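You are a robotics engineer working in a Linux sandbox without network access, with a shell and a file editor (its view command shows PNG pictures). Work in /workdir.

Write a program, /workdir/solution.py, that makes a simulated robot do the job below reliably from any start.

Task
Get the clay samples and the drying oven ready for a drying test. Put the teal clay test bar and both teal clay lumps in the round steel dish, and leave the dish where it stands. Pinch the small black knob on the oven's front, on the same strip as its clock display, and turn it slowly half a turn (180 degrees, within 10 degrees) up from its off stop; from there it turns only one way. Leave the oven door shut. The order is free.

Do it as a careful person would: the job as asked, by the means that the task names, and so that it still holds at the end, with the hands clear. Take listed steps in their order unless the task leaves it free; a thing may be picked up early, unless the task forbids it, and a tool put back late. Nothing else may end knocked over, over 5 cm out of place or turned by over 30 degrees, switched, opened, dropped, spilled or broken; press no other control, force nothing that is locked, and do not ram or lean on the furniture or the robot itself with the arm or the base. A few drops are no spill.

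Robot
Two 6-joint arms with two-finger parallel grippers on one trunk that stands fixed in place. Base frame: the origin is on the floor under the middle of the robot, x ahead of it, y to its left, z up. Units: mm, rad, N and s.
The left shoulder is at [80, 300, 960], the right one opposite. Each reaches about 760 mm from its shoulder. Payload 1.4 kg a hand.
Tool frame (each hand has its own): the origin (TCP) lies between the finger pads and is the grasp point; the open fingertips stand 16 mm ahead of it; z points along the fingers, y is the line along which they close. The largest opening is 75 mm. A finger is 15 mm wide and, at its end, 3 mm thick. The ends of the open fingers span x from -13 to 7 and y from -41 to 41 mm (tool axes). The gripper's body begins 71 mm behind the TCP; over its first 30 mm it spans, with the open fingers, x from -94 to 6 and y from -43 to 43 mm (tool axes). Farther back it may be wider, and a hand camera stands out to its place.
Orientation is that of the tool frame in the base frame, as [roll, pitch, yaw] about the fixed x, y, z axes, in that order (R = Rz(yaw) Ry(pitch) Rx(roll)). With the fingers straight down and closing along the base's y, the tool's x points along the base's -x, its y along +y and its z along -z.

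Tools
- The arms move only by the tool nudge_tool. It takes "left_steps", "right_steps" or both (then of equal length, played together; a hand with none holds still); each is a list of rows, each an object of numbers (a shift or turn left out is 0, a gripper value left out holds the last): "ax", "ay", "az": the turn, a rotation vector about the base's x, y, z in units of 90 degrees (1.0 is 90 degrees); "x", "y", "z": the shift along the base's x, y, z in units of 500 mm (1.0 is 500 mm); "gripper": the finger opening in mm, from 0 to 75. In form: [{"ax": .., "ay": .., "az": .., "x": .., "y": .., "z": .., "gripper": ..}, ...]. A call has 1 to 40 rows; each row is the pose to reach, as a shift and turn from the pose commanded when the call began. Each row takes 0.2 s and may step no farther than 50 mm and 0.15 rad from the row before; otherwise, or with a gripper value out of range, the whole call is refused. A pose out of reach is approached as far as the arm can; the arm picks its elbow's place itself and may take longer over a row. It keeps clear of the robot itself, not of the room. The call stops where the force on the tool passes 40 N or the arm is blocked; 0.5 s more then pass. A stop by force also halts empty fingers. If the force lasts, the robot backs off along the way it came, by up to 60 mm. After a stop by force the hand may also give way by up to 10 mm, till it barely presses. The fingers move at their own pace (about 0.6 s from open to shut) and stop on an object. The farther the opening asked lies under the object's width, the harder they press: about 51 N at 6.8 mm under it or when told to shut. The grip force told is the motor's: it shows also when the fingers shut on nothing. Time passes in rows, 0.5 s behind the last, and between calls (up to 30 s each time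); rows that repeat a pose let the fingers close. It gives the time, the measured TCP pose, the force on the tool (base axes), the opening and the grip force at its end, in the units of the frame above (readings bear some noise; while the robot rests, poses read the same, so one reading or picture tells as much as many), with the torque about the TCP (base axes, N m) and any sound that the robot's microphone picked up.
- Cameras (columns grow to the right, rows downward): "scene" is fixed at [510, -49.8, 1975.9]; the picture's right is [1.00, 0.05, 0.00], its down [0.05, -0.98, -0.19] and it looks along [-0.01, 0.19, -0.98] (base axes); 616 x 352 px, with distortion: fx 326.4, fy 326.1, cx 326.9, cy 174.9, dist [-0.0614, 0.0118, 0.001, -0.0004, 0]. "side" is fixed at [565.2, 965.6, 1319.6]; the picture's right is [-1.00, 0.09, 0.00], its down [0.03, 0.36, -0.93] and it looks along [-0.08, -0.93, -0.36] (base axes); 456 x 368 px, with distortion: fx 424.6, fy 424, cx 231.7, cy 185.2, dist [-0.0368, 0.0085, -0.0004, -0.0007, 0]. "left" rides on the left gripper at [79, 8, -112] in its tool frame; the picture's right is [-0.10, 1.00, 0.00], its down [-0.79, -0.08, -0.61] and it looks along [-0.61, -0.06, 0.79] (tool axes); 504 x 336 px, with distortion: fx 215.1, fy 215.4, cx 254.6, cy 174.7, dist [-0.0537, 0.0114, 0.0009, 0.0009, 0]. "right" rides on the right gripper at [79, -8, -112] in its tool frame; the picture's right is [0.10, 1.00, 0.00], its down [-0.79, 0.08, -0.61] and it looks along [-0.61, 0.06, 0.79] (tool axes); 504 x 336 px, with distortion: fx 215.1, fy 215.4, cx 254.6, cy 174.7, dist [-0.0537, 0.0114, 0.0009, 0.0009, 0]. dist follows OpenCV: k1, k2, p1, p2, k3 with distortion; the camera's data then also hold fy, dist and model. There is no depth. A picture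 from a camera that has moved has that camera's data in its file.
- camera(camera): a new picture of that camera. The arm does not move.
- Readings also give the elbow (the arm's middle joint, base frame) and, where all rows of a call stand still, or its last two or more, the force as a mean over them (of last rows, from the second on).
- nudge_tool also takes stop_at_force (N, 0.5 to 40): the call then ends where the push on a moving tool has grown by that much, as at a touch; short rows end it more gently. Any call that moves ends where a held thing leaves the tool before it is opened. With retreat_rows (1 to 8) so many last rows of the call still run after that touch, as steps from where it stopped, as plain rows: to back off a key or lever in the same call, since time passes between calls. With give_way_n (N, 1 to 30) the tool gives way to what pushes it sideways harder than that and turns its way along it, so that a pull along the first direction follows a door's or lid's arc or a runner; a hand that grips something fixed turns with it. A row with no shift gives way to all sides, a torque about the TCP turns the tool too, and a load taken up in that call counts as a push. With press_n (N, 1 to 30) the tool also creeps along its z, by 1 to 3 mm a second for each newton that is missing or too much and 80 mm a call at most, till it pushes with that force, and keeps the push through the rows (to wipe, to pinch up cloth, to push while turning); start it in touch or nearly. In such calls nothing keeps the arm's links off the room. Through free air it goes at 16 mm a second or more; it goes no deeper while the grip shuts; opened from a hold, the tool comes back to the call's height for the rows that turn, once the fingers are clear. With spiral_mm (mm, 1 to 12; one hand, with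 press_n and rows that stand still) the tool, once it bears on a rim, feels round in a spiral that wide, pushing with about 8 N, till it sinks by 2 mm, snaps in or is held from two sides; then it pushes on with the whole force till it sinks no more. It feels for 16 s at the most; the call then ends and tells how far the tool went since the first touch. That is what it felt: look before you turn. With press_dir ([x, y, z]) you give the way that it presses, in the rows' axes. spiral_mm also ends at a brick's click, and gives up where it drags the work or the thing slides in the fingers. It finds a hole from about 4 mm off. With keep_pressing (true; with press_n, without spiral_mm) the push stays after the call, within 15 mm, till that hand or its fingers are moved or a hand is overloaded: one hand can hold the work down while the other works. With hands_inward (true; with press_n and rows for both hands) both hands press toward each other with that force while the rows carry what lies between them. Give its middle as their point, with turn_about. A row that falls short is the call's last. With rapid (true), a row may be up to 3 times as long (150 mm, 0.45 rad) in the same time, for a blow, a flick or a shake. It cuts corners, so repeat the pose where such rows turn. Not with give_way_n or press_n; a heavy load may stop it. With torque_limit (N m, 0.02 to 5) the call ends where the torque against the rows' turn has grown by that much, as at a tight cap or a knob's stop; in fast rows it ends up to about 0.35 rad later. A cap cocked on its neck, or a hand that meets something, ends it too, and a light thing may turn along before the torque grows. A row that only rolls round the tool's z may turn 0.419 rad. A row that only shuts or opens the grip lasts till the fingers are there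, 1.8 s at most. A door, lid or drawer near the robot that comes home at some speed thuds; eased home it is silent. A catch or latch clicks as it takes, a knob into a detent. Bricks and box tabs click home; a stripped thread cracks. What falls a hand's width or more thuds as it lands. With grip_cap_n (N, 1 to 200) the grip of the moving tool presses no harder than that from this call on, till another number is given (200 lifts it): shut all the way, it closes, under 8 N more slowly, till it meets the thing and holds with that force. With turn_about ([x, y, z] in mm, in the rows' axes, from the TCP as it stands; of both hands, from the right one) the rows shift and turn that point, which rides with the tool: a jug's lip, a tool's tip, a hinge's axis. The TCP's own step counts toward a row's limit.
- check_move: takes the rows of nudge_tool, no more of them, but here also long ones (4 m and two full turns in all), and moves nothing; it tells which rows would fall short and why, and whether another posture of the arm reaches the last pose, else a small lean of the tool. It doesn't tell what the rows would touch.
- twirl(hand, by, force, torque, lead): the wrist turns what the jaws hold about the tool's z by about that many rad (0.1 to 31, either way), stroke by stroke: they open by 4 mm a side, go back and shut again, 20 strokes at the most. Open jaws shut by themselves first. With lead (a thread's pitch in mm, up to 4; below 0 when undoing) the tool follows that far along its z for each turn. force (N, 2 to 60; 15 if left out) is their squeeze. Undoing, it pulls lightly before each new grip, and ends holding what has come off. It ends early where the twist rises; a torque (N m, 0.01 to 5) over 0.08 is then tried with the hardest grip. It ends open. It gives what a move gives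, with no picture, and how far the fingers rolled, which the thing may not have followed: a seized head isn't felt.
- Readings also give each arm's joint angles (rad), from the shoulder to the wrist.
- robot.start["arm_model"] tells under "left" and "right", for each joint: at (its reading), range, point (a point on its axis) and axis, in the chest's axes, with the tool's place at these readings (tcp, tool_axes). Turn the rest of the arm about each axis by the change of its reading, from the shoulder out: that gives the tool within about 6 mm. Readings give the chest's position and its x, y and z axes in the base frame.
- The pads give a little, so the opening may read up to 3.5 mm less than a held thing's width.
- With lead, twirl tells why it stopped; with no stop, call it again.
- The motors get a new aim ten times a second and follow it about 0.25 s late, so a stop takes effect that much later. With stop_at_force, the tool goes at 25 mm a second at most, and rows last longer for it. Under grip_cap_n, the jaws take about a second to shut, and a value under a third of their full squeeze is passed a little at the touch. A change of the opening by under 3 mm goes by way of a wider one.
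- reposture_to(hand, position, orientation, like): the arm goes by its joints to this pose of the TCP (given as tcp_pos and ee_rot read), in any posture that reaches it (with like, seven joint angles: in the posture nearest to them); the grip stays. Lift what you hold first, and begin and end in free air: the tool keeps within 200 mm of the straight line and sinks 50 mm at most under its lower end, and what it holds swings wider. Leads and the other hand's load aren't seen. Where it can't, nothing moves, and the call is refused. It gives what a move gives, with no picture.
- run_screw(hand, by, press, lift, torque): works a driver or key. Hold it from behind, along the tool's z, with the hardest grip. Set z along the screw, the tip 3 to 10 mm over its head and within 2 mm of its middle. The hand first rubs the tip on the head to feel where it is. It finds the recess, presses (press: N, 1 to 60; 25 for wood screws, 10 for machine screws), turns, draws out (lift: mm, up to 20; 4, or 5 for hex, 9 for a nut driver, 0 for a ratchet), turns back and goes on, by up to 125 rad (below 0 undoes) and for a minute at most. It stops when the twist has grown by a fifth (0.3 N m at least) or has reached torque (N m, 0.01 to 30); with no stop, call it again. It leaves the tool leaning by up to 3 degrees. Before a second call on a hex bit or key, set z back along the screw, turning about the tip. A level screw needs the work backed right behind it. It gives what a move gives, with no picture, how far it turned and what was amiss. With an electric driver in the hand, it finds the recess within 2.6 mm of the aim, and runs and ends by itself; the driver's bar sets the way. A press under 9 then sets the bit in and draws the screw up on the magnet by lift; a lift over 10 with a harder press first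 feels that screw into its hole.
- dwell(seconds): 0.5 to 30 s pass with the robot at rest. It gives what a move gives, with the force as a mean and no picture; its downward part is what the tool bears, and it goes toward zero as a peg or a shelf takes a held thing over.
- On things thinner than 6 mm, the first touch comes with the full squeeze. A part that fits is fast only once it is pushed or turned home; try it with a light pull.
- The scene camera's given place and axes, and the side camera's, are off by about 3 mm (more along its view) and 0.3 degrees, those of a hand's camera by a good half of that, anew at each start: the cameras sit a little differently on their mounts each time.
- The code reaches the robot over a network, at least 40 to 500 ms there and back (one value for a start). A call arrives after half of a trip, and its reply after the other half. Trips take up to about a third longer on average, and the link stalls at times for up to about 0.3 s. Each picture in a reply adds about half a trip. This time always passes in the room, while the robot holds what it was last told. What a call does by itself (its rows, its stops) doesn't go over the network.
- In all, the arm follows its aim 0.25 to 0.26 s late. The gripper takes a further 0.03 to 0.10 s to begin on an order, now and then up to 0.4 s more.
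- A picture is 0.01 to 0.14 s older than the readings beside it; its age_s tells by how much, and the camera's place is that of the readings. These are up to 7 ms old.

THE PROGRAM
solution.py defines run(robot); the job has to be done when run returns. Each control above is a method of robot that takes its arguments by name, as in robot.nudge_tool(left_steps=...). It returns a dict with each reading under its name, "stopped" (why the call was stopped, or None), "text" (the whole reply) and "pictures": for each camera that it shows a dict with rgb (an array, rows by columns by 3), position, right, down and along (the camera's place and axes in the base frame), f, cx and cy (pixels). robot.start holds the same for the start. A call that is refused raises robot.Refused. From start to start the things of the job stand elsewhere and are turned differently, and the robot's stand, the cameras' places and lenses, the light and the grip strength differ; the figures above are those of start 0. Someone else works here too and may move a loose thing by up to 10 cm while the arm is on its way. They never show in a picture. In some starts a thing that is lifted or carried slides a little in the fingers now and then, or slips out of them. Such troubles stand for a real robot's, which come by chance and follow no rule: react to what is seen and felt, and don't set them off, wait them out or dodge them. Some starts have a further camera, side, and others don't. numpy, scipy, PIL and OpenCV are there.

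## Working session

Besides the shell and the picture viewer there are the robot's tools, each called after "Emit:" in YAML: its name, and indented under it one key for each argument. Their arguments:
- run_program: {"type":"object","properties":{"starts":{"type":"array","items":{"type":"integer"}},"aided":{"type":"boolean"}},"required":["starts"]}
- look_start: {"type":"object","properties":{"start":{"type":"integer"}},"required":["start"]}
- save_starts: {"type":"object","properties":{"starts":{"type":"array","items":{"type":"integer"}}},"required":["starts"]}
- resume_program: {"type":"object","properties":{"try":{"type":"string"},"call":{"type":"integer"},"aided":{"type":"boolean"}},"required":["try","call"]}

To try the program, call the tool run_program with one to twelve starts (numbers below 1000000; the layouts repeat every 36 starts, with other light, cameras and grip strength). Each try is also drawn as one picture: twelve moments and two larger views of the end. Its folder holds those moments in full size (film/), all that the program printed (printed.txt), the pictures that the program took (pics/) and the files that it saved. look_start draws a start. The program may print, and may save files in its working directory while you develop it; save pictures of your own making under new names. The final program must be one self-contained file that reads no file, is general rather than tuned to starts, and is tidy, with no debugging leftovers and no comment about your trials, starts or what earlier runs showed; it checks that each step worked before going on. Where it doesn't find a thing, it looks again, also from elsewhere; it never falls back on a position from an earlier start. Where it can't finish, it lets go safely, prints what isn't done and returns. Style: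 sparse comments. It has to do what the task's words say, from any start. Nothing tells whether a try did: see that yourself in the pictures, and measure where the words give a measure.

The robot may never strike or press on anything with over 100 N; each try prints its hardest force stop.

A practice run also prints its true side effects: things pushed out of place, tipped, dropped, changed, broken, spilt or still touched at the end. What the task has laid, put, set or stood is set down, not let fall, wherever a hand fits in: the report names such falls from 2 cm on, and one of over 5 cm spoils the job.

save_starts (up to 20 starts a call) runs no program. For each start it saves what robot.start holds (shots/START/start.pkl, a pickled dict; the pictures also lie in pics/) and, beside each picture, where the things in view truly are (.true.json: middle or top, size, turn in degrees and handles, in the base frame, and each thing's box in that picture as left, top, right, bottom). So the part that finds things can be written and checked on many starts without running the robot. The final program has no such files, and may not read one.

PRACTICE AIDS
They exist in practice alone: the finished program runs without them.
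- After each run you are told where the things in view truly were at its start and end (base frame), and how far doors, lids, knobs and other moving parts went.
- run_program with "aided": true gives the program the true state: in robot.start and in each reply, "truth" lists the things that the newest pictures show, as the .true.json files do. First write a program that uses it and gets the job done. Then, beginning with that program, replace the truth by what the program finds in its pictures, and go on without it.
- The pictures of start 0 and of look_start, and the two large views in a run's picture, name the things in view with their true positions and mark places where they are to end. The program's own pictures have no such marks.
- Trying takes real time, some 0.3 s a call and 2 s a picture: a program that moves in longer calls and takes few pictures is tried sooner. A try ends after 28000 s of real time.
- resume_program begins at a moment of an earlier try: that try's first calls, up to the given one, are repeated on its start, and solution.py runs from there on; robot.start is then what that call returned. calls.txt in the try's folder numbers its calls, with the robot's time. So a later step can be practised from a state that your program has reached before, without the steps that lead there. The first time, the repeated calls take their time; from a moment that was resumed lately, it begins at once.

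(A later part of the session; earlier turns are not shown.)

```bash
cd /workdir && cat src/2_vision.py
```

```text
def knob_body():
    disc = ring(KNOB_R, 0, 20)[:, :2]
    return np.vstack([np.c_[np.full(20, x), disc + (0, KNOB_Z)] for x in (0, -KNOB_BODY)])


def knob_fin(angle):
    return corners((-KNOB_BODY, -KNOB_FIN), (-4.5, 4.5), (-16, 16)) @ rot(X, angle).T + (0, 0, KNOB_Z)


LUMP_SHAPE = np.vstack([ring(r, BENCH_Z + h, 12) for r, h in ((10, 1), (20, 8), (19, 15), (9, 23))])
RIM, FLOOR_EDGE = ring(DISH_R, BENCH_Z + DISH_H, 48), ring(DISH_FLOOR_R, BENCH_Z + 12, 48)
SHAPES = {"bar": corners(*BAR), "dish": np.r_[RIM, ring(DISH_FLOOR_R, BENCH_Z + 6, 48)],
          LUMPS[0]: LUMP_SHAPE, LUMPS[1]: LUMP_SHAPE}
DISPLAY = corners([0.3], (250.7, 359.4), (944.8, 998.3))
WINDOW = corners([0], (16, 302), (1136, 1364))
# Straight edges: their ends, and the way to the darker side where there is one.
BENCH_EDGES = [((BENCH_FRONT, -150, BENCH_Z), (BENCH_FRONT, 900, BENCH_Z), None),
               ((-215, BENCH_END, BENCH_Z), (-20, BENCH_END, BENCH_Z), None)]
STRIP_EDGES = [((-2.6, -75, 919.1), (-2.6, 395, 919.1), -Z), ((-8.3, -75, 1028.5), (-8.3, 395, 1028.5), Z)]

OVEN_EDGES = [((x, -80, z), (x, 400, z)) for x, z in ((-10, 1476), (32, 1476), (0, 914))]
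OVEN_EDGES += [((0, y, z), (200, y, z)) for y, z in ((-85, 1476), (407, 1476), (407, 914))]
OVEN_EDGES += [((-9, y, 1030), (-9, y, 1470)) for y in (-86, 407)]
BLACK_PARTS = np.r_[np.linspace((-61, -44, 1165), (-61, -44, 1348), 14), corners((-45, -32, -19), [-44], (1178, 1334)),
                    corners((-5, -10, -15), (-7, 0, 7), [KNOB_Z + 4])]


def teal_tint(rgb):
    """How much more teal each pixel is than the picture's greys."""
    smooth = cv2.GaussianBlur(rgb, (0, 0), 0.9)
    tint = np.log(smooth + 4) @ np.float32([-1, 0.5, 0.5])
    top = smooth.max(2)
    usual = np.percentile(tint[(top > np.percentile(top, 25)) & (top <= max(235, np.percentile(top, 50)))], 40)
    return np.clip(tint - np.float32(usual), 0, 0.16) * np.clip((245 - top) / 20, 0, 1) * np.clip(top / 30 - 0.4, 0, 1)


class View:
    """A picture, with the readings that go with it."""

    def __init__(self, name, picture, joints, widths, loads):
        self.name, self.joints, self.widths, self.loads = name, joints, widths, loads
        self.rgb = np.asarray(picture["rgb"], np.float32)
        self.grey = np.log(self.rgb @ np.float32([0.7, 0.3, 0]) + 8)
        self.teal = teal_tint(self.rgb)
        self.shade = self.grey - 3 * self.teal
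        self.position = np.array(picture["position"], float)
        self.axes = Rotation.from_matrix(np.array([picture[k] for k in ("right", "down", "along")]).T).as_matrix()
        self.focal = np.array([picture["f"], picture.get("fy", picture["f"])], float)
        self.centre = np.array([picture["cx"], picture["cy"]], float)
        self.dist = np.array(picture.get("dist", np.zeros(5)), float)

    def pixels(self, P, pose):
        """Pixels of points; nan for those far outside the field of view."""
        C = (P - pose[0]) @ pose[1]
        depth = np.where(C[..., 2] > 0.5 * np.linalg.norm(C, axis=-1), C[..., 2], np.nan)
        x, y = C[..., 0] / depth, C[..., 1] / depth
        k1, k2, p1, p2, k3 = self.dist
        r2 = x * x + y * y
        g = 1 + r2 * (k1 + r2 * (k2 + r2 * k3))
        return np.stack([x * g + 2 * p1 * x * y + p2 * (r2 + 2 * x * x),
                         y * g + 2 * p2 * x * y + p1 * (r2 + 2 * y * y)], -1) * self.focal + self.centre

    def gradients(self, blur, free):
        smooth = cv2.GaussianBlur(self.shade * free, (0, 0), blur) / (cv2.GaussianBlur(free, (0, 0), blur) + 1e-3)
        return np.dstack([cv2.Sobel(smooth, cv2.CV_32F, *d) * free for d in ((1, 0), (0, 1))]) * (blur / 3.2)


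def lookup(image, pixels, mode=cv2.INTER_LINEAR):
    return cv2.remap(image, np.nan_to_num(pixels, nan=-9.0).astype(np.float32), None, mode)


def unit(v):
    return v / (np.linalg.norm(v, axis=-1, keepdims=True) + 1e-9)


def across(v):
    return unit(v[..., ::-1] * (1, -1))


def edge_strength(gradient, normals, signed):
    """0 to 1 for an edge along the model's; below 0 for one across it or of the wrong sign."""
    g = (gradient * normals).sum(-1)
    skew = abs((gradient * across(normals)).sum(-1))
    return np.tanh((np.where(signed, g, 0.7 * abs(g)) - 0.5 * skew) / 0.4)


class Belief:
    """Kalman filter over the places of things and the errors of cameras and joint readings."""

    PLAY = rad([0.2, 0.17, 0.2, 0.22, 0.22, 0.3])

    def __init__(self):
        spread = {"scene": [3, 3, 4] + [rad(0.25)] * 3}
        for hand in HANDS:
            spread[hand] = rad([0.5, 1.8, 2.4, 2.8, 1.8, 3.2])
            spread[hand + " play"] = self.PLAY
            spread[hand + " mount"] = [1.5] * 3 + [rad(0.17)] * 3
        for name in ("oven", "dish") + CLAY:
            spread[name] = [1, 1, 0]
        ends = np.cumsum([len(s) for s in spread.values()])
        self.slot = {k: slice(e - len(s), e) for (k, s), e in zip(spread.items(), ends)}
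        self.x = np.zeros(ends[-1])
        self.P = np.diag(np.concatenate(list(spread.values())) ** 2)
        self.steps = np.where(np.diag(self.P) >= 1, 0.05, 2e-4)
        self.known = set()
        self.knob_angle = 0.0
        self.rng = np.random.default_rng(0)
        for hand in HANDS:
            self.tie_to_fingertips(hand)

    def tie_to_fingertips(self, hand):
        """The joint errors largely cancel at the fingertips, which lie only millimetres off."""
        q, s = inverse(hand, ARM_BASE[hand] + (420, 0, -50), tool(0, 0.3)), self.slot[hand]
        J = (forward(hand, q + 1e-4 * np.eye(6))[0] - forward(hand, q)[0]).T / 1e-4
        self.P[s, s] = np.linalg.inv(np.linalg.inv(self.P[s, s]) + J.T @ J / 6.0**2)

    def __getitem__(self, name):
        return self.x[self.slot[name]].copy()

    def reset(self, name, value, spread):
        s = self.slot[name]
        self.x[s], self.P[s], self.P[:, s] = value, 0, 0
        self.P[s, s] = np.diag(np.square(spread))

    def put(self, name, place, spread=5.0):
        self.reset(name, place, [spread, spread, {"bar": 0.07, "oven": 0.015}.get(name, 0)])
        self.known.add(name)

    def moved(self, hand, by):
        """The play in a joint is drawn anew as the joint travels."""
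        s, keep = self.slot[hand + " play"], np.exp(-abs(by) / 0.25) * 0.97
        self.x[s] *= keep
        self.P[s] *= keep[:, None]
        self.P[:, s] *= keep
        self.P[s, s] += np.diag(self.PLAY**2 * (1 - keep**2))

    def offset(self, hand, x=None):
        x = self.x if x is None else x
        return x[self.slot[hand]] + x[self.slot[hand + " play"]]

    def camera(self, view, x=None):
        x = self.x if x is None else x
        if view.name not in HANDS:
            d = x[self.slot["scene"]]
            return view.position + d[:3], Rotation.from_rotvec(d[3:]).as_matrix() @ view.axes
        q, d = view.joints[view.name], x[self.slot[view.name + " mount"]]
        (p0, p), (R0, R) = forward(view.name, np.array([q, q + self.offset(view.name, x)]))
        return (p + R @ ((view.position - p0) @ R0 + d[:3]),
                R @ Rotation.from_rotvec(d[3:]).as_matrix() @ R0.T @ view.axes)

    def free_pixels(self, view):
        """1 where the robot's arms do not hide the view."""
        pose, hidden = self.camera(view), np.zeros(view.shade.shape, np.uint8)
        n = 2 * len(FINGER)
        for hand in HANDS:
            P, radii, _ = arm_spheres(hand, view.joints[hand] + self.offset(hand), view.widths[hand])
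            rack = P[2 * n:2 * n + 12]
            for part in (P[:n], P[n:2 * n], rack, np.r_[rack, P[n + 11:n + 13], P[11:13]]):
                fill_hull(hidden, view.pixels(part, pose))
            if view.loads[hand] is not None:
                p, R = forward(hand, view.joints[hand] + self.offset(hand))
                fill_hull(hidden, view.pixels(p + 1.1 * view.loads[hand] @ R.T, pose))
            own = hand == view.name
            for u, r, d in zip(view.pixels(P, pose), radii, np.linalg.norm(P - pose[0], axis=1)):
                if r > (20 if own else 0) and np.isfinite(u).all():
                    size = (r + (0 if own else 10)) / d * view.focal[0]
                    cv2.circle(hidden, tuple(u.astype(int).tolist()), int(size), 1, -1)
        size = 13 if view.name in HANDS else 7
        free = 1 - cv2.dilate(hidden, np.ones((size, size), np.uint8)).astype(np.float32)
        free[:3] = free[-3:] = free[:, :3] = free[:, -3:] = 0
        return free

    def outlines(self, view, x, spacing):
        """Points on the visible edges of the model, with their picture normals (dark to light)."""
        pose, in_hand = self.camera(view, x), view.name in HANDS
        bodies = [("oven", DISPLAY, 0.6), ("oven", knob_body(), 0.6), ("oven", knob_fin(self.knob_angle), 2.0)]
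        if not in_hand:
            bodies += [("oven", corners(*HANDLE), None), ("oven", corners(*DOOR), None)]
        doubts = {"bar": 0.8, "dish": None}
        bodies += [(n, SHAPES[n], doubts.get(n, 4.0)) for n in SHAPES if n in self.known]
        parts, hulls = [], []
        for frame, V, doubt in bodies:
            world = out_of(V, x[self.slot[frame]])
            u = view.pixels(world, pose)
            seen = np.isfinite(u).all(1)
            if seen.sum() < 3:
                continue
            V, u = V[seen], u[seen]
            i = cv2.convexHull(u.astype(np.float32), returnPoints=False)[:, 0]
            hulls.append((u[i].astype(np.float32), np.linalg.norm(world.mean(0) - pose[0]), frame))
            if doubt is None or not seen.all():
                continue
            side = u[np.roll(i, -1)] - u[i]
            run = np.r_[0, np.cumsum(np.linalg.norm(side, axis=1))]
            count = max(int(run[-1] / spacing), 14)
            at = (np.arange(count) + 0.5) / count * run[-1]
            j = np.searchsorted(run, at, "right") - 1
            f = ((at - run[j]) / (run[j + 1] - run[j]))[:, None]
            normals = across(side[j])
            normals *= np.sign(((u[i][j] - u[i].mean(0)) * normals).sum(1))[:, None]
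            parts.append((frame, V[i][j] * (1 - f) + V[np.roll(i, -1)][j] * f, normals, True, doubt, len(hulls) - 1))
        if "dish" in self.known:
            dish = x[self.slot["dish"]]
            own = next((k for k, hull in enumerate(hulls) if hull[2] == "dish"), None)
            ray = pose[0] - out_of(FLOOR_EDGE, dish)
            at_rim = FLOOR_EDGE + ray * (RIM[0, 2] - FLOOR_EDGE[0, 2]) / ray[:, 2:]
            for V, seen in ((RIM, slice(None)), (FLOOR_EDGE, np.hypot(*at_rim[:, :2].T) < DISH_R - 8)):
                u = view.pixels(out_of(V, dish), pose)
                parts.append(("dish", V[seen], across(np.roll(u, 1, 0) - np.roll(u, -1, 0))[seen], False, 1.5, own))
        oven = x[self.slot["oven"]]
        for a, b, dark in BENCH_EDGES + (STRIP_EDGES if in_hand else []):
            V = np.linspace(a, b, int(np.linalg.norm(np.subtract(b, a)) / (2.5 * spacing)))
            u = view.pixels(out_of(V, oven), pose)
            normals = across(view.pixels(out_of(V + unit(V[1] - V[0]), oven), pose) - u)
            if dark is not None:
                normals *= -np.sign(((view.pixels(out_of(V + dark, oven), pose) - u) * normals).sum(1))[:, None]
            parts.append(("oven", V, normals, dark is not None, 0.8, None))
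        kept = []
        for frame, V, normals, signed, doubt, own in parts:
            world = out_of(V, x[self.slot[frame]])
            u, depth = view.pixels(world, pose), np.linalg.norm(world - pose[0], axis=1)
            ok = (abs(u - view.centre) < view.centre + 30).all(1) & np.isfinite(normals).all(1)
            for k, (hull, distance, _) in enumerate(hulls):
                near = ok & (u > hull.min(0) - 2).all(1) & (u < hull.max(0) + 2).all(1) & (depth + 30 > distance)
                for m in np.flatnonzero(near & (k != own)):
                    ok[m] = cv2.pointPolygonTest(hull, tuple(u[m]), True) < -1.5
            if ok.any():
                kept.append((frame, V[ok], normals[ok], np.full(ok.sum(), signed), doubt * view.focal[0] / depth[ok]))
        return kept

    def linearise(self, view, x, spacing):
        parts = self.outlines(view, x, spacing)
        if not parts:
            return None

        def pixels(state):
            world = np.vstack([out_of(V, state[self.slot[frame]]) for frame, V, *_ in parts])
            return view.pixels(world, self.camera(view, state))

        u = pixels(x)
        J = np.zeros(u.shape + x.shape)
        names = [k for k in self.slot if k.startswith(view.name)] + [part[0] for part in parts]
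        for i in {i for k in names for i in range(len(x))[self.slot[k]]}:
            J[..., i] = (pixels(x + self.steps[i] * (np.arange(len(x)) == i)) - u) / self.steps[i]
        group = np.concatenate([np.full(len(part[1]), k) for k, part in enumerate(parts)])
        normals, signed, doubt = (np.concatenate([part[k] for part in parts]) for k in (2, 3, 4))
        return u, np.nan_to_num(J), normals, signed, doubt, group, np.array([part[0] for part in parts])[group]

    def search(self, view, free, root):
        """Coarse to fine random search along the directions in which the picture is least sure."""
        z, basis, blur = np.zeros(len(self.x)), None, 6.0
        while blur > 1.4:
            model = self.linearise(view, self.x + root @ z, 7)
            if model is None:
                break
            u, J, normals, signed, doubt, _, _ = model
            J = J @ root
            if basis is None:
                _, size, directions = np.linalg.svd(J.reshape(-1, len(z)), full_matrices=False)
                basis, cov = directions[:8].T, np.eye(8)
                blur = np.clip(np.linalg.norm(size) / np.sqrt(len(u)) / 2, 2, 6)
            tries = self.rng.multivariate_normal(np.zeros(8), cov, 2500)
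            found = lookup(view.gradients(blur, free), u + np.tensordot(tries, J @ basis, (1, 2)))
            score = edge_strength(found, normals, signed) @ np.minimum(1, 1.5 / np.sqrt(doubt))
            best = tries[np.argsort(0.5 * np.square(tries + z @ basis).sum(1) - score)[:60]]
            z, cov, blur = z + basis @ best.mean(0), 1.5 * np.cov(best.T) + 0.003 * np.eye(8), blur * 0.8
        return z

    def observe(self, view):
        """Fits the model to a picture's edges. Gives the share of each thing's visible outline
        that was found, and learns nothing from a picture in which the fixtures do not fit."""
        free = self.free_pixels(view)
        values, vectors = np.linalg.eigh(self.P)
        root = vectors * np.sqrt(np.maximum(values, 0))
        z = self.search(view, free, root)
        smooth = cv2.GaussianBlur(view.shade, (0, 0), 0.7)
        along = np.arange(-14, 14.01, 0.25)
        for window in (5.0, 3.5, 2.5):
            model = self.linearise(view, self.x + root @ z, 4)
            if model is None:
                return {}
            u, J, normals, signed, doubt, group, frames = model
            probes = u[:, None] + along[:, None] * normals[:, None]
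            profile, reach = lookup(smooth, probes, cv2.INTER_CUBIC), np.minimum(window + 1.5 * doubt, 12)
            clear = ((lookup(free, probes) > 0.99) | (abs(along) > reach[:, None])).all(1)
            rise, at = profile[:, 8:] - profile[:, :-8], along[4:-4]
            rise = np.where(signed[:, None], rise, abs(rise))
            k = np.argmax(rise * np.exp(-0.5 * (at / reach[:, None]) ** 2), 1)
            miss, rise = at[k], rise[np.arange(len(k)), k]
            weight = clear * np.clip(rise / 0.2, 0, 1) ** 2 * (abs(miss) < reach)
            weight *= np.minimum(1, 12 / (np.bincount(group, weight) + 1e-9))[group]
            A, noise = np.einsum("mi,mij->mj", normals, J) @ root, np.hypot(0.7, doubt)
            dz = np.zeros_like(z)
            for _ in range(5):
                w = weight / (noise**2 + (miss - A @ dz) ** 2 / 1.5)
                information = A.T @ (A * w[:, None]) + np.eye(len(z))
                dz = np.linalg.solve(information, A.T @ (w * miss) - z)
            z = z + dz
        hit = (rise > 0.07) & (abs(miss - A @ dz) < 1.6 * noise)
        share = {n: hit[clear & (frames == n)].mean() for n in set(frames) if (clear & (frames == n)).sum() >= 8}
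        if share.get("oven", 0) < 0.5 or z @ z > 60:
            return {}
        self.x = self.x + root @ z
        self.P = root @ np.linalg.solve(information, root.T)
        return share


def fill_hull(mask, pixels):
    pixels = pixels[np.isfinite(pixels).all(1)]
    if len(pixels) > 2:
        cv2.fillConvexPoly(mask, cv2.convexHull(pixels.round().astype(np.int32)), 1)


def find_oven(belief, view):
    """Likely places of the oven, the best first: along straight lines that may be the bench's edge."""
    pose, free = belief.camera(view), belief.free_pixels(view)
    gradient = view.gradients(1.3, free)
    smooth = cv2.GaussianBlur(view.shade, (0, 0), 1.0)
    dark = (cv2.morphologyEx(smooth, cv2.MORPH_CLOSE, np.ones((17, 17), np.uint8)) - smooth) * free

    def strength(a, b, count, signed):
        points = a[:, None] + np.linspace(0.03, 0.97, count)[:, None] * (b - a)[:, None]
        u = view.pixels(points, pose)
        normals = np.nan_to_num(across(view.pixels(points + unit(b - a)[:, None], pose) - u))
        return edge_strength(lookup(gradient, u), normals, signed).sum(1)

    yaw, distance = grid(rad(np.arange(-90, 90, 0.75)), np.arange(300, 800, 4.0))
    ahead, left = apply(rot(Z, yaw), X), apply(rot(Z, yaw), Y)
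    foot = ahead * distance[:, None] + BENCH_Z * Z
    lines = strength(foot - 700 * left, foot + 700 * left, 70, False)
    edges = [(a, b, n, False) for (a, b, _), n in zip(BENCH_EDGES, (45, 14))] + [(a, b, 12, False) for a, b in OVEN_EDGES]
    for outline, n in ((DISPLAY[[0, 2, 3, 1]], 4), (WINDOW[[0, 2, 3, 1]], 6)):
        edges += [(a, b, n, True) for a, b in zip(outline, np.roll(outline, -1, 0))]
    found = []
    for _ in range(12):
        k = np.argmax(lines)
        lines[(abs(yaw - yaw[k]) < 0.04) & (abs(distance - distance[k]) < 14)] = -np.inf
        dx, dy = grid((-8, -4, 0, 4, 8), np.arange(-800, 500, 4.0))
        origins = np.outer(distance[k] - BENCH_FRONT + dx, ahead[k]) + np.outer(dy, left[k])
        R = rot(Z, yaw[k])
        score = sum(strength(origins + R @ a, origins + R @ b, n, signed) for a, b, n, signed in edges)
        score += np.tanh(lookup(dark, view.pixels(origins[:, None] + BLACK_PARTS @ R.T, pose)) / 0.5).sum(1)
        for _ in range(2):
            i = np.argmax(score)
            found.append((score[i], np.r_[origins[i, :2], yaw[k]]))
            score[abs(dy - dy[i]) < 30] = -np.inf
    return sorted(found, key=lambda f: -f[0])


class TopView:
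    """A picture laid flat on a level plane over the bench, in the oven's frame."""

    STEP = 2.0

    def __init__(self, belief, view, height):
        self.view, self.oven, self.pose = view, belief["oven"], belief.camera(view)
        x, y = np.meshgrid(np.arange(BENCH_FRONT - 90, 260, self.STEP), np.arange(BENCH_END - 90, 900, self.STEP))
        self.local = np.dstack([x, y, np.full_like(x, BENCH_Z + height)])
        self.world = out_of(self.local, self.oven)
        self.pixels = view.pixels(self.world, self.pose)
        hidden = 1 - belief.free_pixels(view)
        for box in (STRIP, DOOR, HANDLE, KNOB, SCALE):
            fill_hull(hidden, view.pixels(out_of(grid_points(box), self.oven), self.pose))
        ray = self.pose[0] - self.world
        self.seen = (lookup(1 - hidden, self.pixels) > 0.99) & (ray[..., 2] > 0.33 * np.linalg.norm(ray, axis=-1))
        self.on_bench = (x > BENCH_FRONT + 4) & (y > BENCH_END + 4)

    def covered(self, points):
        mask = np.zeros(self.view.shade.shape, np.float32)
        fill_hull(mask, self.view.pixels(points, self.pose))
        return lookup(mask, self.pixels) > 0.3

    def window(self, yaw=0.0, reach=80):
        x, y = np.meshgrid(*[np.arange(-reach, reach + 1, self.STEP)] * 2)
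        return x * np.cos(yaw) + y * np.sin(yaw), y * np.cos(yaw) - x * np.sin(yaw)

    def place(self, index, yaw=0.0):
        return np.r_[self.world.reshape(-1, 3)[index, :2], yaw]


def grid_points(box):
    return corners(*[np.linspace(lo, hi, 12) for lo, hi in box])


def correlate(image, kernel):
    return cv2.filter2D(image.astype(np.float32), -1, kernel.astype(np.float32), borderType=cv2.BORDER_CONSTANT)


def find_dish(belief, view):
    """The best match of the dish's rim and the edge of its floor, and how complete it is."""
    score = 0
    for circle, weight in ((RIM, 0.6), (FLOOR_EDGE, 0.4)):
        top = TopView(belief, view, circle[0, 2] - BENCH_Z)
        flat = cv2.GaussianBlur(lookup(view.grey, top.pixels), (0, 0), 0.8)
        g = (cv2.Sobel(flat, cv2.CV_32F, 1, 0) + 1j * cv2.Sobel(flat, cv2.CV_32F, 0, 1)) / 8
        seen = cv2.erode(top.seen.astype(np.uint8), np.ones((3, 3), np.uint8))
        field = g * g / (abs(g) ** 2 + 0.03**2) * seen
        x, y = top.window(reach=90)
        band = np.exp(-0.5 * ((np.hypot(x, y) - circle[0, 0]) / 3) ** 2)
        kernel = band / band.sum() * np.exp(2j * np.arctan2(y, x))
        match = correlate(field.real, kernel.real) + correlate(field.imag, kernel.imag)
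        score = score + weight * match * top.on_bench / np.maximum(correlate(seen, abs(kernel)), 0.7)
    return score.max(), top.place(np.argmax(score))


def find_clay(belief, view):
    """Dark teal things on the bench and in the dish, as (score, is it the bar, place)."""
    top = TopView(belief, view, 13)
    valid = top.seen & top.on_bench
    if "dish" in belief.known:
        dish = belief["dish"]
        inside = top.covered(out_of(FLOOR_EDGE * (0.96, 0.96, 1), dish)) & top.covered(out_of(RIM * (0.92, 0.92, 1), dish))
        valid = (valid & ~top.covered(out_of(SHAPES["dish"] * (1.05, 1.05, 1), dish))) | (top.seen & inside)
    flat, disc = lookup(view.shade, top.pixels), (np.hypot(*top.window(reach=36)) <= 36).astype(np.uint8)
    smooth = cv2.GaussianBlur(flat, (0, 0), 1.0)
    ground = cv2.erode(np.where(valid, cv2.dilate(np.where(valid, smooth, np.float32(0)), disc), np.float32(9)), disc)
    dark = np.clip((ground - flat - 0.12) / 0.4, 0, 1) * valid
    teal = lookup(view.teal, top.pixels) * valid

    def match(depth):
        core, edge = (depth < -2) / np.sum(depth < -2), ((depth > 7) & (depth < 15)) / np.sum((depth > 7) & (depth < 15))
        share = np.maximum(correlate(valid, core), 0.7)
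        score = correlate(dark, core) / share - correlate(dark, edge) / np.maximum(correlate(valid, edge), 0.5)
        return score * np.clip(0.6 + correlate(teal, core) / share / 0.1, 0, 1)

    found = []
    yaws = rad(np.arange(0, 180, 7.5))
    bars = np.array([match(np.maximum(abs(x) - 50, abs(y) - 15)) for x, y in map(top.window, yaws)])
    k, index = divmod(np.argmax(bars), dark.size)
    if bars.max() > 0.62:
        found.append((True, top.place(index, yaws[k] + top.oven[2])))
        valid = valid & ~top.covered(out_of(SHAPES["bar"] * (1.08, 1.2, 1), found[-1][1]))
    for _ in LUMPS:
        dark = dark * valid
        lumps = match(np.hypot(*top.window(reach=40)) - 18)
        if lumps.max() > 0.62:
            found.append((False, top.place(np.argmax(lumps))))
            valid = valid & ~top.covered(out_of(LUMP_SHAPE * (1.15, 1.15, 1), found[-1][1]))
    return found
```

```bash
cd /workdir && cat src/3_planning.py
```

```text
FURNITURE = (STRIP, DOOR, HANDLE, SCALE, KNOB)
RISE, REACH, KNOB_OPENING = 56.0, 660.0, 52.0
HEADINGS = rad(np.arange(-180, 180, 15))
Hold = namedtuple("Hold", "tilt lean shift opening")
Strokes = namedtuple("Strokes", "slack hand tilt back spin size")
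Transfer = namedtuple("Transfer", "merit name hand hold heading spot")


class Room:
    """Clearances. Things are given as name, place and the height of what they lie on."""

    def __init__(self, oven, things=(), furniture=FURNITURE, surface=BENCH):
        self.oven, self.things, self.surface = oven, list(things), surface
        self.furniture = [box for box in furniture + (BENCH,) if box != surface]

    def without(self, *names):
        return Room(self.oven, [thing for thing in self.things if thing[0] not in names])

    def distance(self, P):
        local = into(P, self.oven)
        near = [box_distance(local, box) for box in self.furniture] + [local[..., 1] - WALL_Y]
        near += [box_distance(P, box) for box in (TRUNK, MAST)]
        return np.minimum.reduce(near + [thing_distance(P - up * Z, name, place) for name, place, up in self.things])

    def slack(self, hand, q, width, tips_may_touch=True):
        """Spare millimetres round an arm; a joint near its limit counts as a tight place."""
        room = np.array(150 * joint_room(q))
        ok = room > -3
        if ok.any():
            P, radii, doubt = arm_spheres(hand, q[ok], width)
            surface = box_distance(into(P, self.oven), self.surface) + 10 * tips_may_touch * (doubt < 2.6)
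            room[ok] = np.minimum(room[ok], (np.minimum(self.distance(P), surface) - radii - doubt).min(-1))
        return room


def best_curve(paths, slack, margin, cost):
    """Of curves (curve, step, joint) the cheapest that keeps the margin, as far as its ends do."""
    s = np.linspace(0, 1, paths.shape[1])
    need = np.minimum(margin, np.minimum(slack[0, 0] - 2 + 40 * s, slack[0, -1] - 2 + 40 * (1 - s)))
    lack = np.maximum(need - slack, 0).max(1)
    k = np.argmin(lack + cost)
    return paths[k], lack[k]


def route(room, hand, start, goal, width, rng):
    """A smooth way through free air in joint space, or None."""
    s = np.linspace(0, 1, 25)[:, None]
    for count, size in ((1, 0), (120, 0.3), (300, 0.7)):
        bends = rng.normal(size=(count, 2, 1, 6)) * size * rng.random((count, 1, 1, 1)) * (0.6, 1, 1, 1, 1, 0.7)
        paths = start + s * (goal - start) + 3 * s * (1 - s) * ((1 - s) * bends[:, 0] + s * bends[:, 1])
        path, lack = best_curve(paths, room.slack(hand, paths, width, False), 22, 3 * np.sqrt(np.square(bends).sum((1, 2, 3))))
        if lack < 2:
            break
    return path if lack < 14 else None


def carry_route(room, hand, start, goal, width, load, rng):
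    """A low, level way over the bench for a hand with a load, or None."""
    (p0, R0), (p1, R1) = start, goal
    turn = turn_between(R0, R1)
    s = np.linspace(0, 1, 25)
    bump = 4 * s * (1 - s)
    for count, size in ((1, 0), (300, 1)):
        bends = rng.normal(size=(count, 5)) * size * rng.random((count, 1))
        round_about = (rng.random((count, 1)) < 0.3 * size) * (turn[2] - np.copysign(2 * np.pi, turn[2]) - turn[2])
        p = p0 + s[:, None] * (p1 - p0) + bump[:, None] * np.c_[70 * bends[:, :2], 10 * abs(bends[:, 2])][:, None]
        R = rot(Z, s * round_about + bump * 0.5 * bends[:, 3:4]) @ Rotation.from_rotvec(s[:, None] * turn).as_matrix() @ R0
        R = R @ rot(Y, bump * 0.15 * bends[:, 4:])
        paths = inverse(hand, p, R)
        slack = np.minimum(room.slack(hand, paths, width), room.distance(p[..., None, :] + load @ np.swapaxes(R, -1, -2)).min(-1))
        slack = np.minimum(slack, into(p, room.oven)[..., 0] - BENCH_FRONT)
        path, lack = best_curve(paths, slack, 10, np.linalg.norm(bends, axis=1))
        if lack < 2:
            break
    return path if lack < 8 and np.isfinite(path).all() else None


def pinch_pose(name, hold, spot, heading, floor=0.0):
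    """Tool poses that pinch a piece lying at spot (x, y), with the fingertips just off its support."""
    tips = np.r_[finger_points(hold.opening, 1), finger_points(hold.opening, -1)] - PINCH
    height = max(14.0 * (name == "bar"), 2 - (tips @ tool(0, hold.tilt, hold.lean)[2]).min())
    R = tool(heading, hold.tilt, hold.lean)
    centre = np.asarray(spot)[..., :2] @ np.eye(3)[:2] + (BENCH_Z + floor + height) * Z
    return centre + hold.shift * apply(rot(Z, heading), X) - R @ PINCH, R


def load_points(name, hold):
    """The outline of a held piece in the tool's frame."""
    p, R = pinch_pose(name, hold, (0, 0), 0.0)
    shape = corners(np.linspace(-50, 50, 5), *BAR[1:]) if name == "bar" else LUMP_SHAPE
    return (shape - p) @ R


def way_out(R, floor=0.0):
    """From a pinch to carrying height: straight up in the dish, else back along the fingers too."""
    return (RISE - floor) * Z - (0 if floor else 0.8 * RISE) * R[..., 2] * (1, 1, 0)


def pinch_slack(room, hand, name, hold, spot, heading, width, floor=0.0):
    p, R = pinch_pose(name, hold, spot, heading, floor)
    way = way_out(R, floor)
    slack = 150 * joint_room(inverse(hand, p + way, R))
    for part in (0, 0.4, 1):
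        ok = slack > -14
        slack[ok] = np.minimum(slack[ok], room.slack(hand, inverse(hand, (p + part * way)[ok], R[ok]), width))
    return slack


def holds(name):
    """Ways to hold a piece, with what speaks against each."""
    bar = name == "bar"
    leans, shifts = ((0, -10, 10, -19, 19), (0, -15, 15, -28, 28, -37, 37)) if bar else ((0, -9, 9), (0,))
    for tilt, lean, shift, narrow in itertools.product((-15, 0, 10, 20, 30, 38, 45, 51, 55), leans, shifts, (0, 1)):
        cost = abs(tilt - 20) / 20 + (lean / (9 if bar else 3.5)) ** 2 + (shift / 17) ** 2 + 2.5 * narrow
        yield Hold(rad(tilt), rad(lean), shift, (56.0 if bar else 70.0) - 12 * narrow), cost


def merit(slack):
    return np.minimum(slack, 7) + 0.15 * np.minimum(slack, 20)


def dish_slots(name, dish, contents, waiting):
    """Spots (x, y, heading) in the dish with their clearance, which leave room for the waiting pieces."""
    x, y = grid(*[np.arange(-44, 45, 4.0)] * 2)
    spots = np.c_[x, y, np.full_like(x, BENCH_Z + 12)][np.hypot(x, y) < 46] + (dish[0], dish[1], 0)
    yaw, along, aside = grid(HEADINGS[:12], (-7, 0, 7), (-21, -14, -7, 0, 7, 14, 21))
    bars = np.c_[dish[:2] + apply(rot(Z, yaw), np.c_[along, aside, 0 * yaw])[:, :2], yaw]
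    bar_room = DISH_FLOOR_R + 1 - np.hypot(50 + abs(along), 15 + abs(aside))
    reach = np.min([np.linalg.norm(spots[:, :2] - ARM_BASE[hand][:2], axis=1) for hand in HANDS], 0)
    lump_room = np.minimum(DISH_FLOOR_R + 2 - LUMP_R - np.linalg.norm(spots[:, :2] - dish[:2], axis=1), REACH - reach)
    for other, place in contents:
        lump_room = np.minimum(lump_room, thing_distance(spots, other, place) - LUMP_R)
        centre = np.r_[place[:2], BENCH_Z + 12]
        bar_room = np.minimum(bar_room, [thing_distance(centre, "bar", bar) - LUMP_R for bar in bars])
    apart = np.linalg.norm(spots[:, None] - spots, axis=2) - 2 * LUMP_R
    beside = np.array([thing_distance(spots, "bar", bar) - LUMP_R for bar in bars])

    def with_another(room):
        return np.minimum(room, np.minimum(apart, room).max(1))

    if name == "bar":
        for k, room in enumerate(np.minimum(beside, lump_room) if waiting else ()):
            bar_room[k] = min(bar_room[k], (with_another(room) if len(waiting) > 1 else room).max())
        keep = np.argsort(-bar_room)[:100]
        return np.r_[bars[keep], bars[keep] + (0, 0, np.pi)], np.tile(bar_room[keep], 2)
    if "bar" in waiting:
        lump_room = np.minimum(lump_room, np.minimum(beside, bar_room[:, None]).max(0))
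    if set(waiting) - {"bar"}:
        lump_room = with_another(lump_room)
    keep = np.argsort(-lump_room)[:40]
    slots = np.c_[np.repeat(spots[keep, :2], len(HEADINGS), 0), np.tile(HEADINGS, len(keep))]
    return slots, np.repeat(lump_room[keep], len(HEADINGS))


def drop_slack(room, hand, name, hold, slots, width):
    """A light touch inside the dish does no harm, so the fingers are allowed a little more."""
    spots, clearance = slots
    inside = pinch_slack(room, hand, name, hold, spots, spots[:, 2], width + 8, DISH_FLOOR)
    return np.minimum(inside + 2, clearance + 4)


def relay_spots(room, name):
    """Free spots (x, y, heading) in the middle of the bench."""
    x, y, heading = grid((-175, -145, -115, -85), np.arange(-60, 620, 40.0), HEADINGS)
    spots = np.c_[out_of(np.c_[x, y, 0 * x], room.oven)[:, :2], heading]
    shape = corners((-50, 0, 50), (-15, 15), [0]) if name == "bar" else ring(LUMP_R, 0, 8)
    P = np.c_[spots[:, :2], np.full(len(x), BENCH_Z + 15)][:, None] + shape @ np.swapaxes(rot(Z, heading), 1, 2)
    return spots[(room.distance(P).min(1) > 28) & (into(P, room.oven)[..., 0].min(1) > BENCH_FRONT + 22)]


def plan_transfers(room, name, place, slots):
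    """Ways to bring a piece into the dish, or to a spot from which that can be done; the best first."""
    headings = place[2] + np.array([0, np.pi]) if name == "bar" else HEADINGS
    width = 30.0 if name == "bar" else 42.0
    picks, plans = [], []
    for hand, (hold, cost) in itertools.product(HANDS, holds(name)):
        slack = pinch_slack(room, hand, name, hold, place, headings, hold.opening)
        value = merit(slack) - 0.5 * abs(wrap(headings - np.arctan2(*(place[:2] - ARM_BASE[hand][:2])[::-1])))
        if slack.max() > -2:
            picks.append((value.max() - cost, hand, hold, headings[np.argmax(value)]))
    picks.sort(key=lambda pick: -pick[0])
    for hand in HANDS:
        for value, _, hold, heading in [pick for pick in picks if pick[1] == hand][:25]:
            slack = drop_slack(room, hand, name, hold, slots, width).max()
            if slack > -10:
                plans.append(Transfer(value + merit(slack), name, hand, hold, heading, None))
    if picks and max([plan.merit for plan in plans], default=-99) < picks[0][0] + 4:
        spots = relay_spots(room, name)
        onward = np.full(len(spots), -99.0)
        for hand in HANDS:
            for hold, cost in holds(name):
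                if cost < 1.6 and not hold.shift and not hold.lean:
                    drop = drop_slack(room, hand, name, hold, slots, width).max()
                    if drop > -10:
                        pick = pinch_slack(room, hand, name, hold, spots, spots[:, 2], hold.opening)
                        onward = np.maximum(onward, merit(pick - 4) + merit(drop) - cost)
        same = np.linalg.norm(spots[:, None, :2] - spots[:, :2], axis=2) < 1
        if name == "bar":
            same &= abs(wrap(spots[:, None, 2] - spots[:, 2], np.pi)) < 0.01
        onward = np.where(same, onward, -99).max(1, initial=-99)
        for value, hand, hold, heading in picks[:6] if len(spots) else ():
            put = pinch_slack(room, hand, name, hold, spots, spots[:, 2], width + 14)
            total = merit(put) + onward - 0.3 * abs(wrap(spots[:, 2] - heading))
            k = np.argmax(np.where(put > 0, total, -999))
            if put[k] > 0 and onward[k] > -15:
                plans.append(Transfer(value + total[k] - 25, name, hand, hold, heading, spots[k]))
    return sorted(plans, key=lambda plan: -plan.merit)


def rest_joints(hand, oven):
    """A folded arm, turned away from the bench as far as that is needed."""
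    side = 1 if hand == "left" else -1
    q = np.array([[side * az, -0.55, 2.3, 0.25, 0, 0] for az in rad([0, 20, 40, 60, 90, 120, 135])])
    gap = BENCH_FRONT - into(forward(hand, q)[0], oven)[:, 0]
    return q[np.argmax(np.minimum(gap, 90) + np.minimum(Room(oven).slack(hand, q, OPEN), 40) - 5 * abs(q[:, 0]))]


def lookout(room, hand, target):
    """Joints at which the hand's camera sees a point of the bench with the oven behind it, or None."""
    heading, tilt, back, up = grid(room.oven[2] + rad(np.arange(-75, 76, 15)), rad([25, 35, 45]), (70, 110, 160), (110, 140))
    p = np.r_[target[:2], BENCH_Z] - back[:, None] * apply(rot(Z, heading), X) + up[:, None] * Z
    q = inverse(hand, p, tool(heading, tilt))
    slack = room.slack(hand, q, OPEN, False)
    k = np.argmax(np.minimum(slack, 45) - 12 * abs(heading - room.oven[2]) - 20 * abs(tilt - rad(35)) - abs(back - 110) / 15)
    return q[k] if slack[k] > 28 else None


def knob_pose(oven, tilt, spin, back):
    """Tool poses that pinch the knob's round body, spun about its axis and drawn back along it."""
    R = rot(Z, oven[2]) @ rot(X, spin) @ tool(0, tilt)
    return out_of((-9 - back, 0, KNOB_Z), oven) - R @ (0, 0, 12), R


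def plan_strokes(room):
    """The way of turning the knob that has the most room, in few strokes."""
    tilts, spins = rad(np.arange(50, 91, 2.5)), rad(np.arange(-120, 121, 5))
    tilt, spin = np.meshgrid(tilts, spins, indexing="ij")
    options = []
    for hand, back in itertools.product(HANDS, (0, 3)):
        slack = np.minimum.reduce([room.slack(hand, inverse(hand, *knob_pose(room.oven, tilt, spin, back + d)), KNOB_OPENING)
                                   for d in (0, 15, 35)])
        for size in (65, 50, 40):
            worst = np.lib.stride_tricks.sliding_window_view(slack, size // 5 + 1, axis=1).min(2)
            value = merit(worst) - abs(spins[:worst.shape[1]] + rad(size) / 2) - 2 * abs(tilts[:, None] - rad(62))
            i, j = np.unravel_index(np.argmax(value), value.shape)
            options.append((value[i, j] + size / 8 - back / 2, Strokes(worst[i, j], hand, tilts[i], back, spins[j], rad(size))))
    return max(options)[1]
```

```bash
cd /workdir && cat src/4_motion.py src/5_job.py
```

```text
class Trouble(Exception):
    """A step did not work out."""


class Arm:
    """Moves an arm by its true joint angles, leading each joint by its sag and its friction."""

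    FRICTION = rad([0.17, 0.65, 0.5, 0.35, 0.33, 0.3])

    def __init__(self, robot, belief, hand):
        self.robot, self.belief, self.hand = robot, belief, hand
        self.read(robot.start)
        self.aim = self.joints.copy()
        self.lead = np.c_[np.zeros(6), self.FRICTION]
        self.doubt = np.tile(np.diag(rad([0.3, 0.12]) ** 2), (6, 1, 1))
        self.load = None
        self.calibrated = False

    def read(self, reply):
        j, side = reply[self.hand + "_joint angles"], 1 if self.hand == "right" else -1
        self.joints = np.array([side * j[0], j[1], j[3], j[4], side * (np.pi / 2 - j[5]), side * j[6]])
        self.width = reply[self.hand + "_gripper_width"]

    @property
    def q(self):
        return self.joints + self.belief.offset(self.hand)

    @property
    def pose(self):
        return forward(self.hand, self.q)

    def send(self, aims, opening=None):
        p, R = forward(self.hand, np.vstack([self.aim, aims]))
        steps = np.c_[(p[1:] - p[0]) / 500, turn_between(R[0], R[1:]) / (np.pi / 2)]
        grip = {} if opening is None else {"gripper": float(np.clip(opening, 0, OPEN))}
        rows = [dict(zip(("x", "y", "z", "ax", "ay", "az"), step), **grip) for step in steps.tolist()]
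        reply, before = self.robot.nudge_tool(**{self.hand + "_steps": rows}), self.joints
        self.read(reply)
        self.belief.moved(self.hand, self.joints - before)
        self.aim = aims[-1]
        if reply["stopped"]:
            self.aim = self.joints + self.lead[:, 0]
            self.doubt[:, 0, 0] += rad(0.5) ** 2
            raise Trouble(f"the {self.hand} arm was stopped: {reply['stopped']}")

    def grip(self, opening):
        self.send(np.tile(self.aim, (3, 1)), opening)

    def follow(self, path, speed, opening=None):
        """Eases along a path of joint angles, at up to speed mm/s."""
        if not np.isfinite(path).all():
            raise Trouble(f"a pose is out of the {self.hand} arm's reach")
        time = np.r_[0, np.cumsum(np.maximum(self.effort(path, 300), 250 * abs(np.diff(path, axis=0)).max(1)))] / speed
        s = np.linspace(0, 1, int(np.ceil(1.4 * time[-1] / 0.2)) + 2)[1:]
        eased = (s - 0.4 * np.sin(2 * np.pi * s) / (2 * np.pi)) * time[-1]
        goals = np.array([np.interp(eased, time, joint) for joint in path.T]).T - self.belief.offset(self.hand)
        aims, at, way, start = [self.aim], self.joints, np.zeros(6), self.joints
        for goal in goals:
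            moving = abs(goal - at) > 8e-4
            way, at = np.where(moving, np.sign(goal - at), way), np.where(moving, goal, at)
            aim = np.where(moving, goal + self.lead[:, 0] + way * self.lead[:, 1], aims[-1])
            parts = int(self.effort(np.array([aims[-1], aim]), 330)[0] / 45) + 1
            aims.extend(np.linspace(aims[-1], aim, parts + 1)[1:])
        for chunk in np.array_split(np.array(aims[1:]), (len(aims) + 38) // 40):
            self.send(chunk, opening)
        self.learn(way, abs(self.joints - start).max())

    def effort(self, path, lever):
        p, R = forward(self.hand, path)
        return np.maximum(np.linalg.norm(np.diff(p, axis=0), axis=1), lever * np.linalg.norm(turn_between(R[:-1], R[1:]), axis=1))

    def learn(self, way, travel):
        """Updates sag and friction from how far each driven joint has stayed behind its aim."""
        self.doubt[:, 0, 0] += rad(0.07 + 0.4 * min(travel, 1)) ** 2
        self.doubt[:, 1, 1] += rad(0.03) ** 2
        for i in np.flatnonzero(way):
            h = np.array([1, way[i]])
            gain = self.doubt[i] @ h / (h @ self.doubt[i] @ h + rad(0.1) ** 2)
            self.lead[i] += gain * (self.aim[i] - self.joints[i] - h @ self.lead[i])
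            self.doubt[i] -= np.outer(gain, h @ self.doubt[i])
        self.lead = np.clip(self.lead, rad([-3, 0]), rad([3, 1.3]))

    def line(self, p, R, speed, opening=None):
        (p0, R0), s = self.pose, np.linspace(0, 1, 9)[:, None]
        turns = Rotation.from_rotvec(s * turn_between(R0, R)).as_matrix()
        self.follow(inverse(self.hand, p0 + s * (p - p0), turns @ R0), speed, opening)

    def settle(self, p, R, tolerance, tries=3):
        """Corrects what friction has left of a move, and gives the distance that remains."""
        for left in range(tries, -1, -1):
            error = max(np.linalg.norm(self.pose[0] - p), 120 * np.linalg.norm(turn_between(self.pose[1], R)))
            if error < tolerance or not left:
                return error
            self.line(p, R, 40)
class Job:
    def __init__(self, robot):
        self.robot, self.belief = robot, Belief()
        self.arms = {hand: Arm(robot, self.belief, hand) for hand in HANDS}
        self.contents = {}
        self.rng = np.random.default_rng(1)

    # Looking

    def view(self, camera):
        picture = self.robot.camera(camera=camera)["pictures"][camera]
        joints, widths, loads = ({hand: getattr(arm, key) for hand, arm in self.arms.items()} for key in ("joints", "width", "load"))
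        return View(camera, picture, joints, widths, loads)

    @property
    def loose(self):
        return [name for name in CLAY if name in self.belief.known]

    def room(self):
        things = [(name, self.belief[name], 0) for name in sorted(self.belief.known - {"oven"})]
        return Room(self.belief["oven"], things + [(name, place, DISH_FLOOR) for name, place in self.contents.items()])

    def find_workplace(self):
        for _ in range(2):
            view = self.view("scene")
            score, place = find_oven(self.belief, view)[0]
            self.belief.put("oven", place, 8)
            fits = self.belief.observe(view)
            for arm in self.arms.values():
                self.park(arm)
            if score > 45 and fits:
                return

    def look_out(self, arm, target):
        """A picture of a point on the bench from the hand's camera, if the arm gets there."""
        q = lookout(self.room(), arm.hand, target)
        if q is not None:
            self.travel(arm, q, OPEN)
            view = self.view(arm.hand)
            return view if self.belief.observe(view) else None

    def calibrate(self, arm):
        """Learns the arm's joint errors from views of the oven's front."""
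        targets = out_of([(-70, y, 0) for y in (0, 160, 300, 420)], self.belief["oven"])
        good = 0
        for target in sorted(targets, key=lambda t: np.linalg.norm(t[:2] - ARM_BASE[arm.hand][:2])):
            good += self.look_out(arm, target) is not None
            if good == 2:
                break
        if not good:
            raise Trouble(f"the {arm.hand} hand's camera does not make out the oven")
        arm.calibrated = True

    def take_stock(self, view):
        """Adds what a picture shows to what is known of the dish and the clay."""
        belief = self.belief
        if "dish" not in belief.known:
            score, place = find_dish(belief, view)
            if score < 0.38:
                return
            belief.put("dish", place)
        for is_bar, place in find_clay(belief, view):
            places = [belief[name] for name in self.loose] + list(self.contents.values())
            free = [name for name in (("bar",) if is_bar else LUMPS) if name not in self.loose + list(self.contents)]
            if not free or any(np.linalg.norm(place[:2] - other[:2]) < 25 for other in places):
                continue
            if np.linalg.norm(place[:2] - belief["dish"][:2]) < DISH_FLOOR_R:
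                self.contents[free[0]] = place
            else:
                belief.put(free[0], place, 8)
        belief.observe(view)
        for name in self.loose + ["dish"]:
            belief.put(name, belief[name], 4)

    def survey(self):
        """Finds the dish and the clay anew: from above, and with the hands if something is missing."""
        for arm in self.arms.values():
            self.park(arm)
        self.belief.known, self.contents = {"oven"}, {}
        self.take_stock(self.view("scene"))
        targets = [(-110, y, 0) for y in (80, 240, 400, 560, -70, 720)] + [(60, 480, 0)]
        for target in out_of(targets * 2, self.belief["oven"]):
            if len(self.loose) + len(self.contents) == len(CLAY):
                break
            arm = min(self.arms.values(), key=lambda a: np.linalg.norm(target[:2] - ARM_BASE[a.hand][:2]))
            self.use(arm)
            view = self.look_out(arm, target)
            if view is not None:
                self.take_stock(view)
        if "dish" not in self.belief.known:
            raise Trouble("the dish was not found")

    # Moving

    def travel(self, arm, q, opening):
        path = route(self.room(), arm.hand, arm.q, q, opening, self.rng)
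        if path is None:
            raise Trouble(f"the {arm.hand} arm has no free way")
        arm.follow(path, 200, opening)

    def park(self, arm):
        rest = rest_joints(arm.hand, self.belief["oven"])
        if abs(arm.q - rest).max() > 0.15:
            self.travel(arm, rest, arm.width)

    def use(self, arm):
        for other in self.arms.values():
            if other is not arm:
                self.park(other)
        if not arm.calibrated:
            self.calibrate(arm)

    # The clay

    def slots(self, name):
        waiting = [other for other in CLAY if other != name and other not in self.contents]
        return dish_slots(name, self.belief["dish"], self.contents.items(), waiting)

    def target(self, plan, width):
        """The pose in which a held piece is let go, and the way from there to carrying height."""
        spot, floor = plan.spot, 0.0
        if spot is None:
            slots, floor = self.slots(plan.name), DISH_FLOOR
            slack = drop_slack(self.room().without(plan.name), plan.hand, plan.name, plan.hold, slots, width)
            spot = slots[0][np.argmax(merit(slack) - 0.3 * abs(wrap(slots[0][:, 2] - plan.heading)))]
        p, R = pinch_pose(plan.name, plan.hold, spot, spot[2], floor)
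        return p, R, way_out(R, floor)

    def next_transfer(self):
        """The best transfer for which there is a way to carry the piece, the bar's if possible."""
        plans = []
        for name in self.loose:
            room = self.room().without(name)
            for plan in plan_transfers(room, name, self.belief[name], self.slots(name))[:5]:
                p, R = pinch_pose(name, plan.hold, self.belief[name], plan.heading)
                end, end_R, way = self.target(plan, grip_width(name))
                if carry_route(room, plan.hand, (p + way_out(R), R), (end + way, end_R), grip_width(name),
                               load_points(name, plan.hold), self.rng) is not None:
                    plans.append((plan.merit + 30 * (name == "bar"), plan))
                    break
        return max(plans, key=lambda entry: entry[0])[1] if plans else None

    def pick(self, arm, plan):
        name, hold, belief = plan.name, plan.hold, self.belief

        def grasp():
            heading = plan.heading + (wrap(belief[name][2] - plan.heading, np.pi) if name == "bar" else 0)
            return pinch_pose(name, hold, belief[name], heading)

        p, R = grasp()
        self.travel(arm, inverse(arm.hand, p + way_out(R), R), hold.opening)
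        for _ in range(3):
            belief.put(name, belief[name], 6)
            if belief.observe(self.view(arm.hand)).get(name, 0) < 0.5:
                raise Trouble(f"the {name} is no longer where it was")
            before, (p, R) = p, grasp()
            arm.settle(p + way_out(R), R, 3, 2)
            if np.linalg.norm(p - before) < 6:
                break
        arm.line(p + 0.2 * way_out(R), R, 60)
        arm.line(p, R, 40)
        arm.settle(p, R, 2.0)
        arm.grip(0)
        if arm.width < 15:
            raise Trouble(f"the fingers missed the {name}")
        arm.load = load_points(name, hold)
        belief.known.discard(name)
        arm.line(p + way_out(R), R, 70)
        self.check_load(arm)

    def check_load(self, arm):
        if arm.width < 15:
            raise Trouble(f"the {arm.hand} hand has lost its load")

    def check_dish(self, view):
        """Follows the dish if it has been moved; says whether the picture shows it."""
        belief, old = self.belief, self.belief["dish"]
        score, place = find_dish(belief, view)
        if score > 0.42 and np.linalg.norm(place - old) > 10:
            belief.put("dish", place)
            self.contents = {name: at + place - old for name, at in self.contents.items()}
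        return belief.observe(view).get("dish", 0) > 0.55

    def set_down(self, arm, plan):
        for _ in range(3):
            p, R, way = self.target(plan, arm.width + 2)
            path = carry_route(self.room(), arm.hand, arm.pose, (p + way, R), arm.width, arm.load, self.rng)
            if path is None:
                raise Trouble(f"there is no way to carry the {plan.name}")
            arm.follow(path, 130)
            self.check_load(arm)
            before = self.belief["dish"]
            self.check_dish(self.view(arm.hand))
            shift = self.belief["dish"] - before
            if plan.spot is not None or np.linalg.norm(shift) < 8:
                break
        if plan.spot is None:
            p = p + shift
        arm.settle(p + way, R, 2.5)
        arm.line(p + 0.25 * way, R, 50)
        arm.line(p, R, 40)
        arm.settle(p, R, 2.5, 2)
        self.let_go(arm, way)

    def let_go(self, arm, way):
        arm.load = None
        arm.grip(arm.width + 10)
        p, R = arm.pose
        arm.line(p + way, R, 70)

    def load_dish(self):
        for _ in range(14):
            self.survey()
            plan = self.next_transfer()
            if plan is None:
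                return
            arm = self.arms[plan.hand]
            self.use(arm)
            try:
                self.pick(arm, plan)
                self.set_down(arm, plan)
            except Trouble as trouble:
                print(f"Starting over, as {trouble}.")
                self.recover(arm)

    def recover(self, arm):
        """Puts down what the hand still holds and draws it up out of harm's way."""
        p, R = arm.pose
        arm.load = None
        arm.grip(max(arm.width + 10, 50))
        arm.line(p + way_out(R) * np.clip((BENCH_Z + 80 - p[2]) / RISE, 0, 1), R, 70)

    # The knob

    def read_knob(self, arm):
        view = self.view(arm.hand)
        self.belief.observe(view)
        self.belief.knob_angle = knob_angle(self.belief, view)
        return self.belief.knob_angle

    def turn_knob(self):
        room = self.room()
        plan = plan_strokes(Room(room.oven, room.things, FURNITURE[:-1], STRIP))
        arm = self.arms[plan.hand]
        self.use(arm)

        def pose(spin, back=0.0):
            return knob_pose(self.belief["oven"], plan.tilt, spin, plan.back + back)

        self.travel(arm, inverse(arm.hand, *pose(plan.spin, 35)), KNOB_OPENING)
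        for _ in range(10):
            rest = np.pi - self.read_knob(arm)
            if abs(rest) < rad(4):
                break
            stroke = rest / np.ceil(abs(rest) / plan.size)
            first = plan.spin + (plan.size - stroke) / 2
            arm.follow(inverse(arm.hand, *pose(np.linspace(self.spin(arm), first, 12), 35)), 150)
            arm.settle(*pose(first, 35), 3, 1)
            self.belief.observe(self.view(arm.hand))
            arm.line(*pose(first, 12), 50)
            arm.line(*pose(first), 40)
            arm.settle(*pose(first), 1.8)
            arm.grip(0)
            if abs(arm.width - 2 * KNOB_R) < 6:
                arm.follow(inverse(arm.hand, *pose(np.linspace(first, first + stroke, 14))), 75)
            arm.grip(KNOB_OPENING)
            arm.line(*pose(self.spin(arm), 35), 60)
        self.park(arm)

    def spin(self, arm):
        closing = rot(Z, -self.belief["oven"][2]) @ arm.pose[1][:, 1]
        return np.arctan2(closing[2], closing[1])


def grip_width(name):
    return 30.0 if name == "bar" else 42.0


def run(robot):
    job = Job(robot)
    job.find_workplace()
    job.load_dish()
    job.turn_knob()
```

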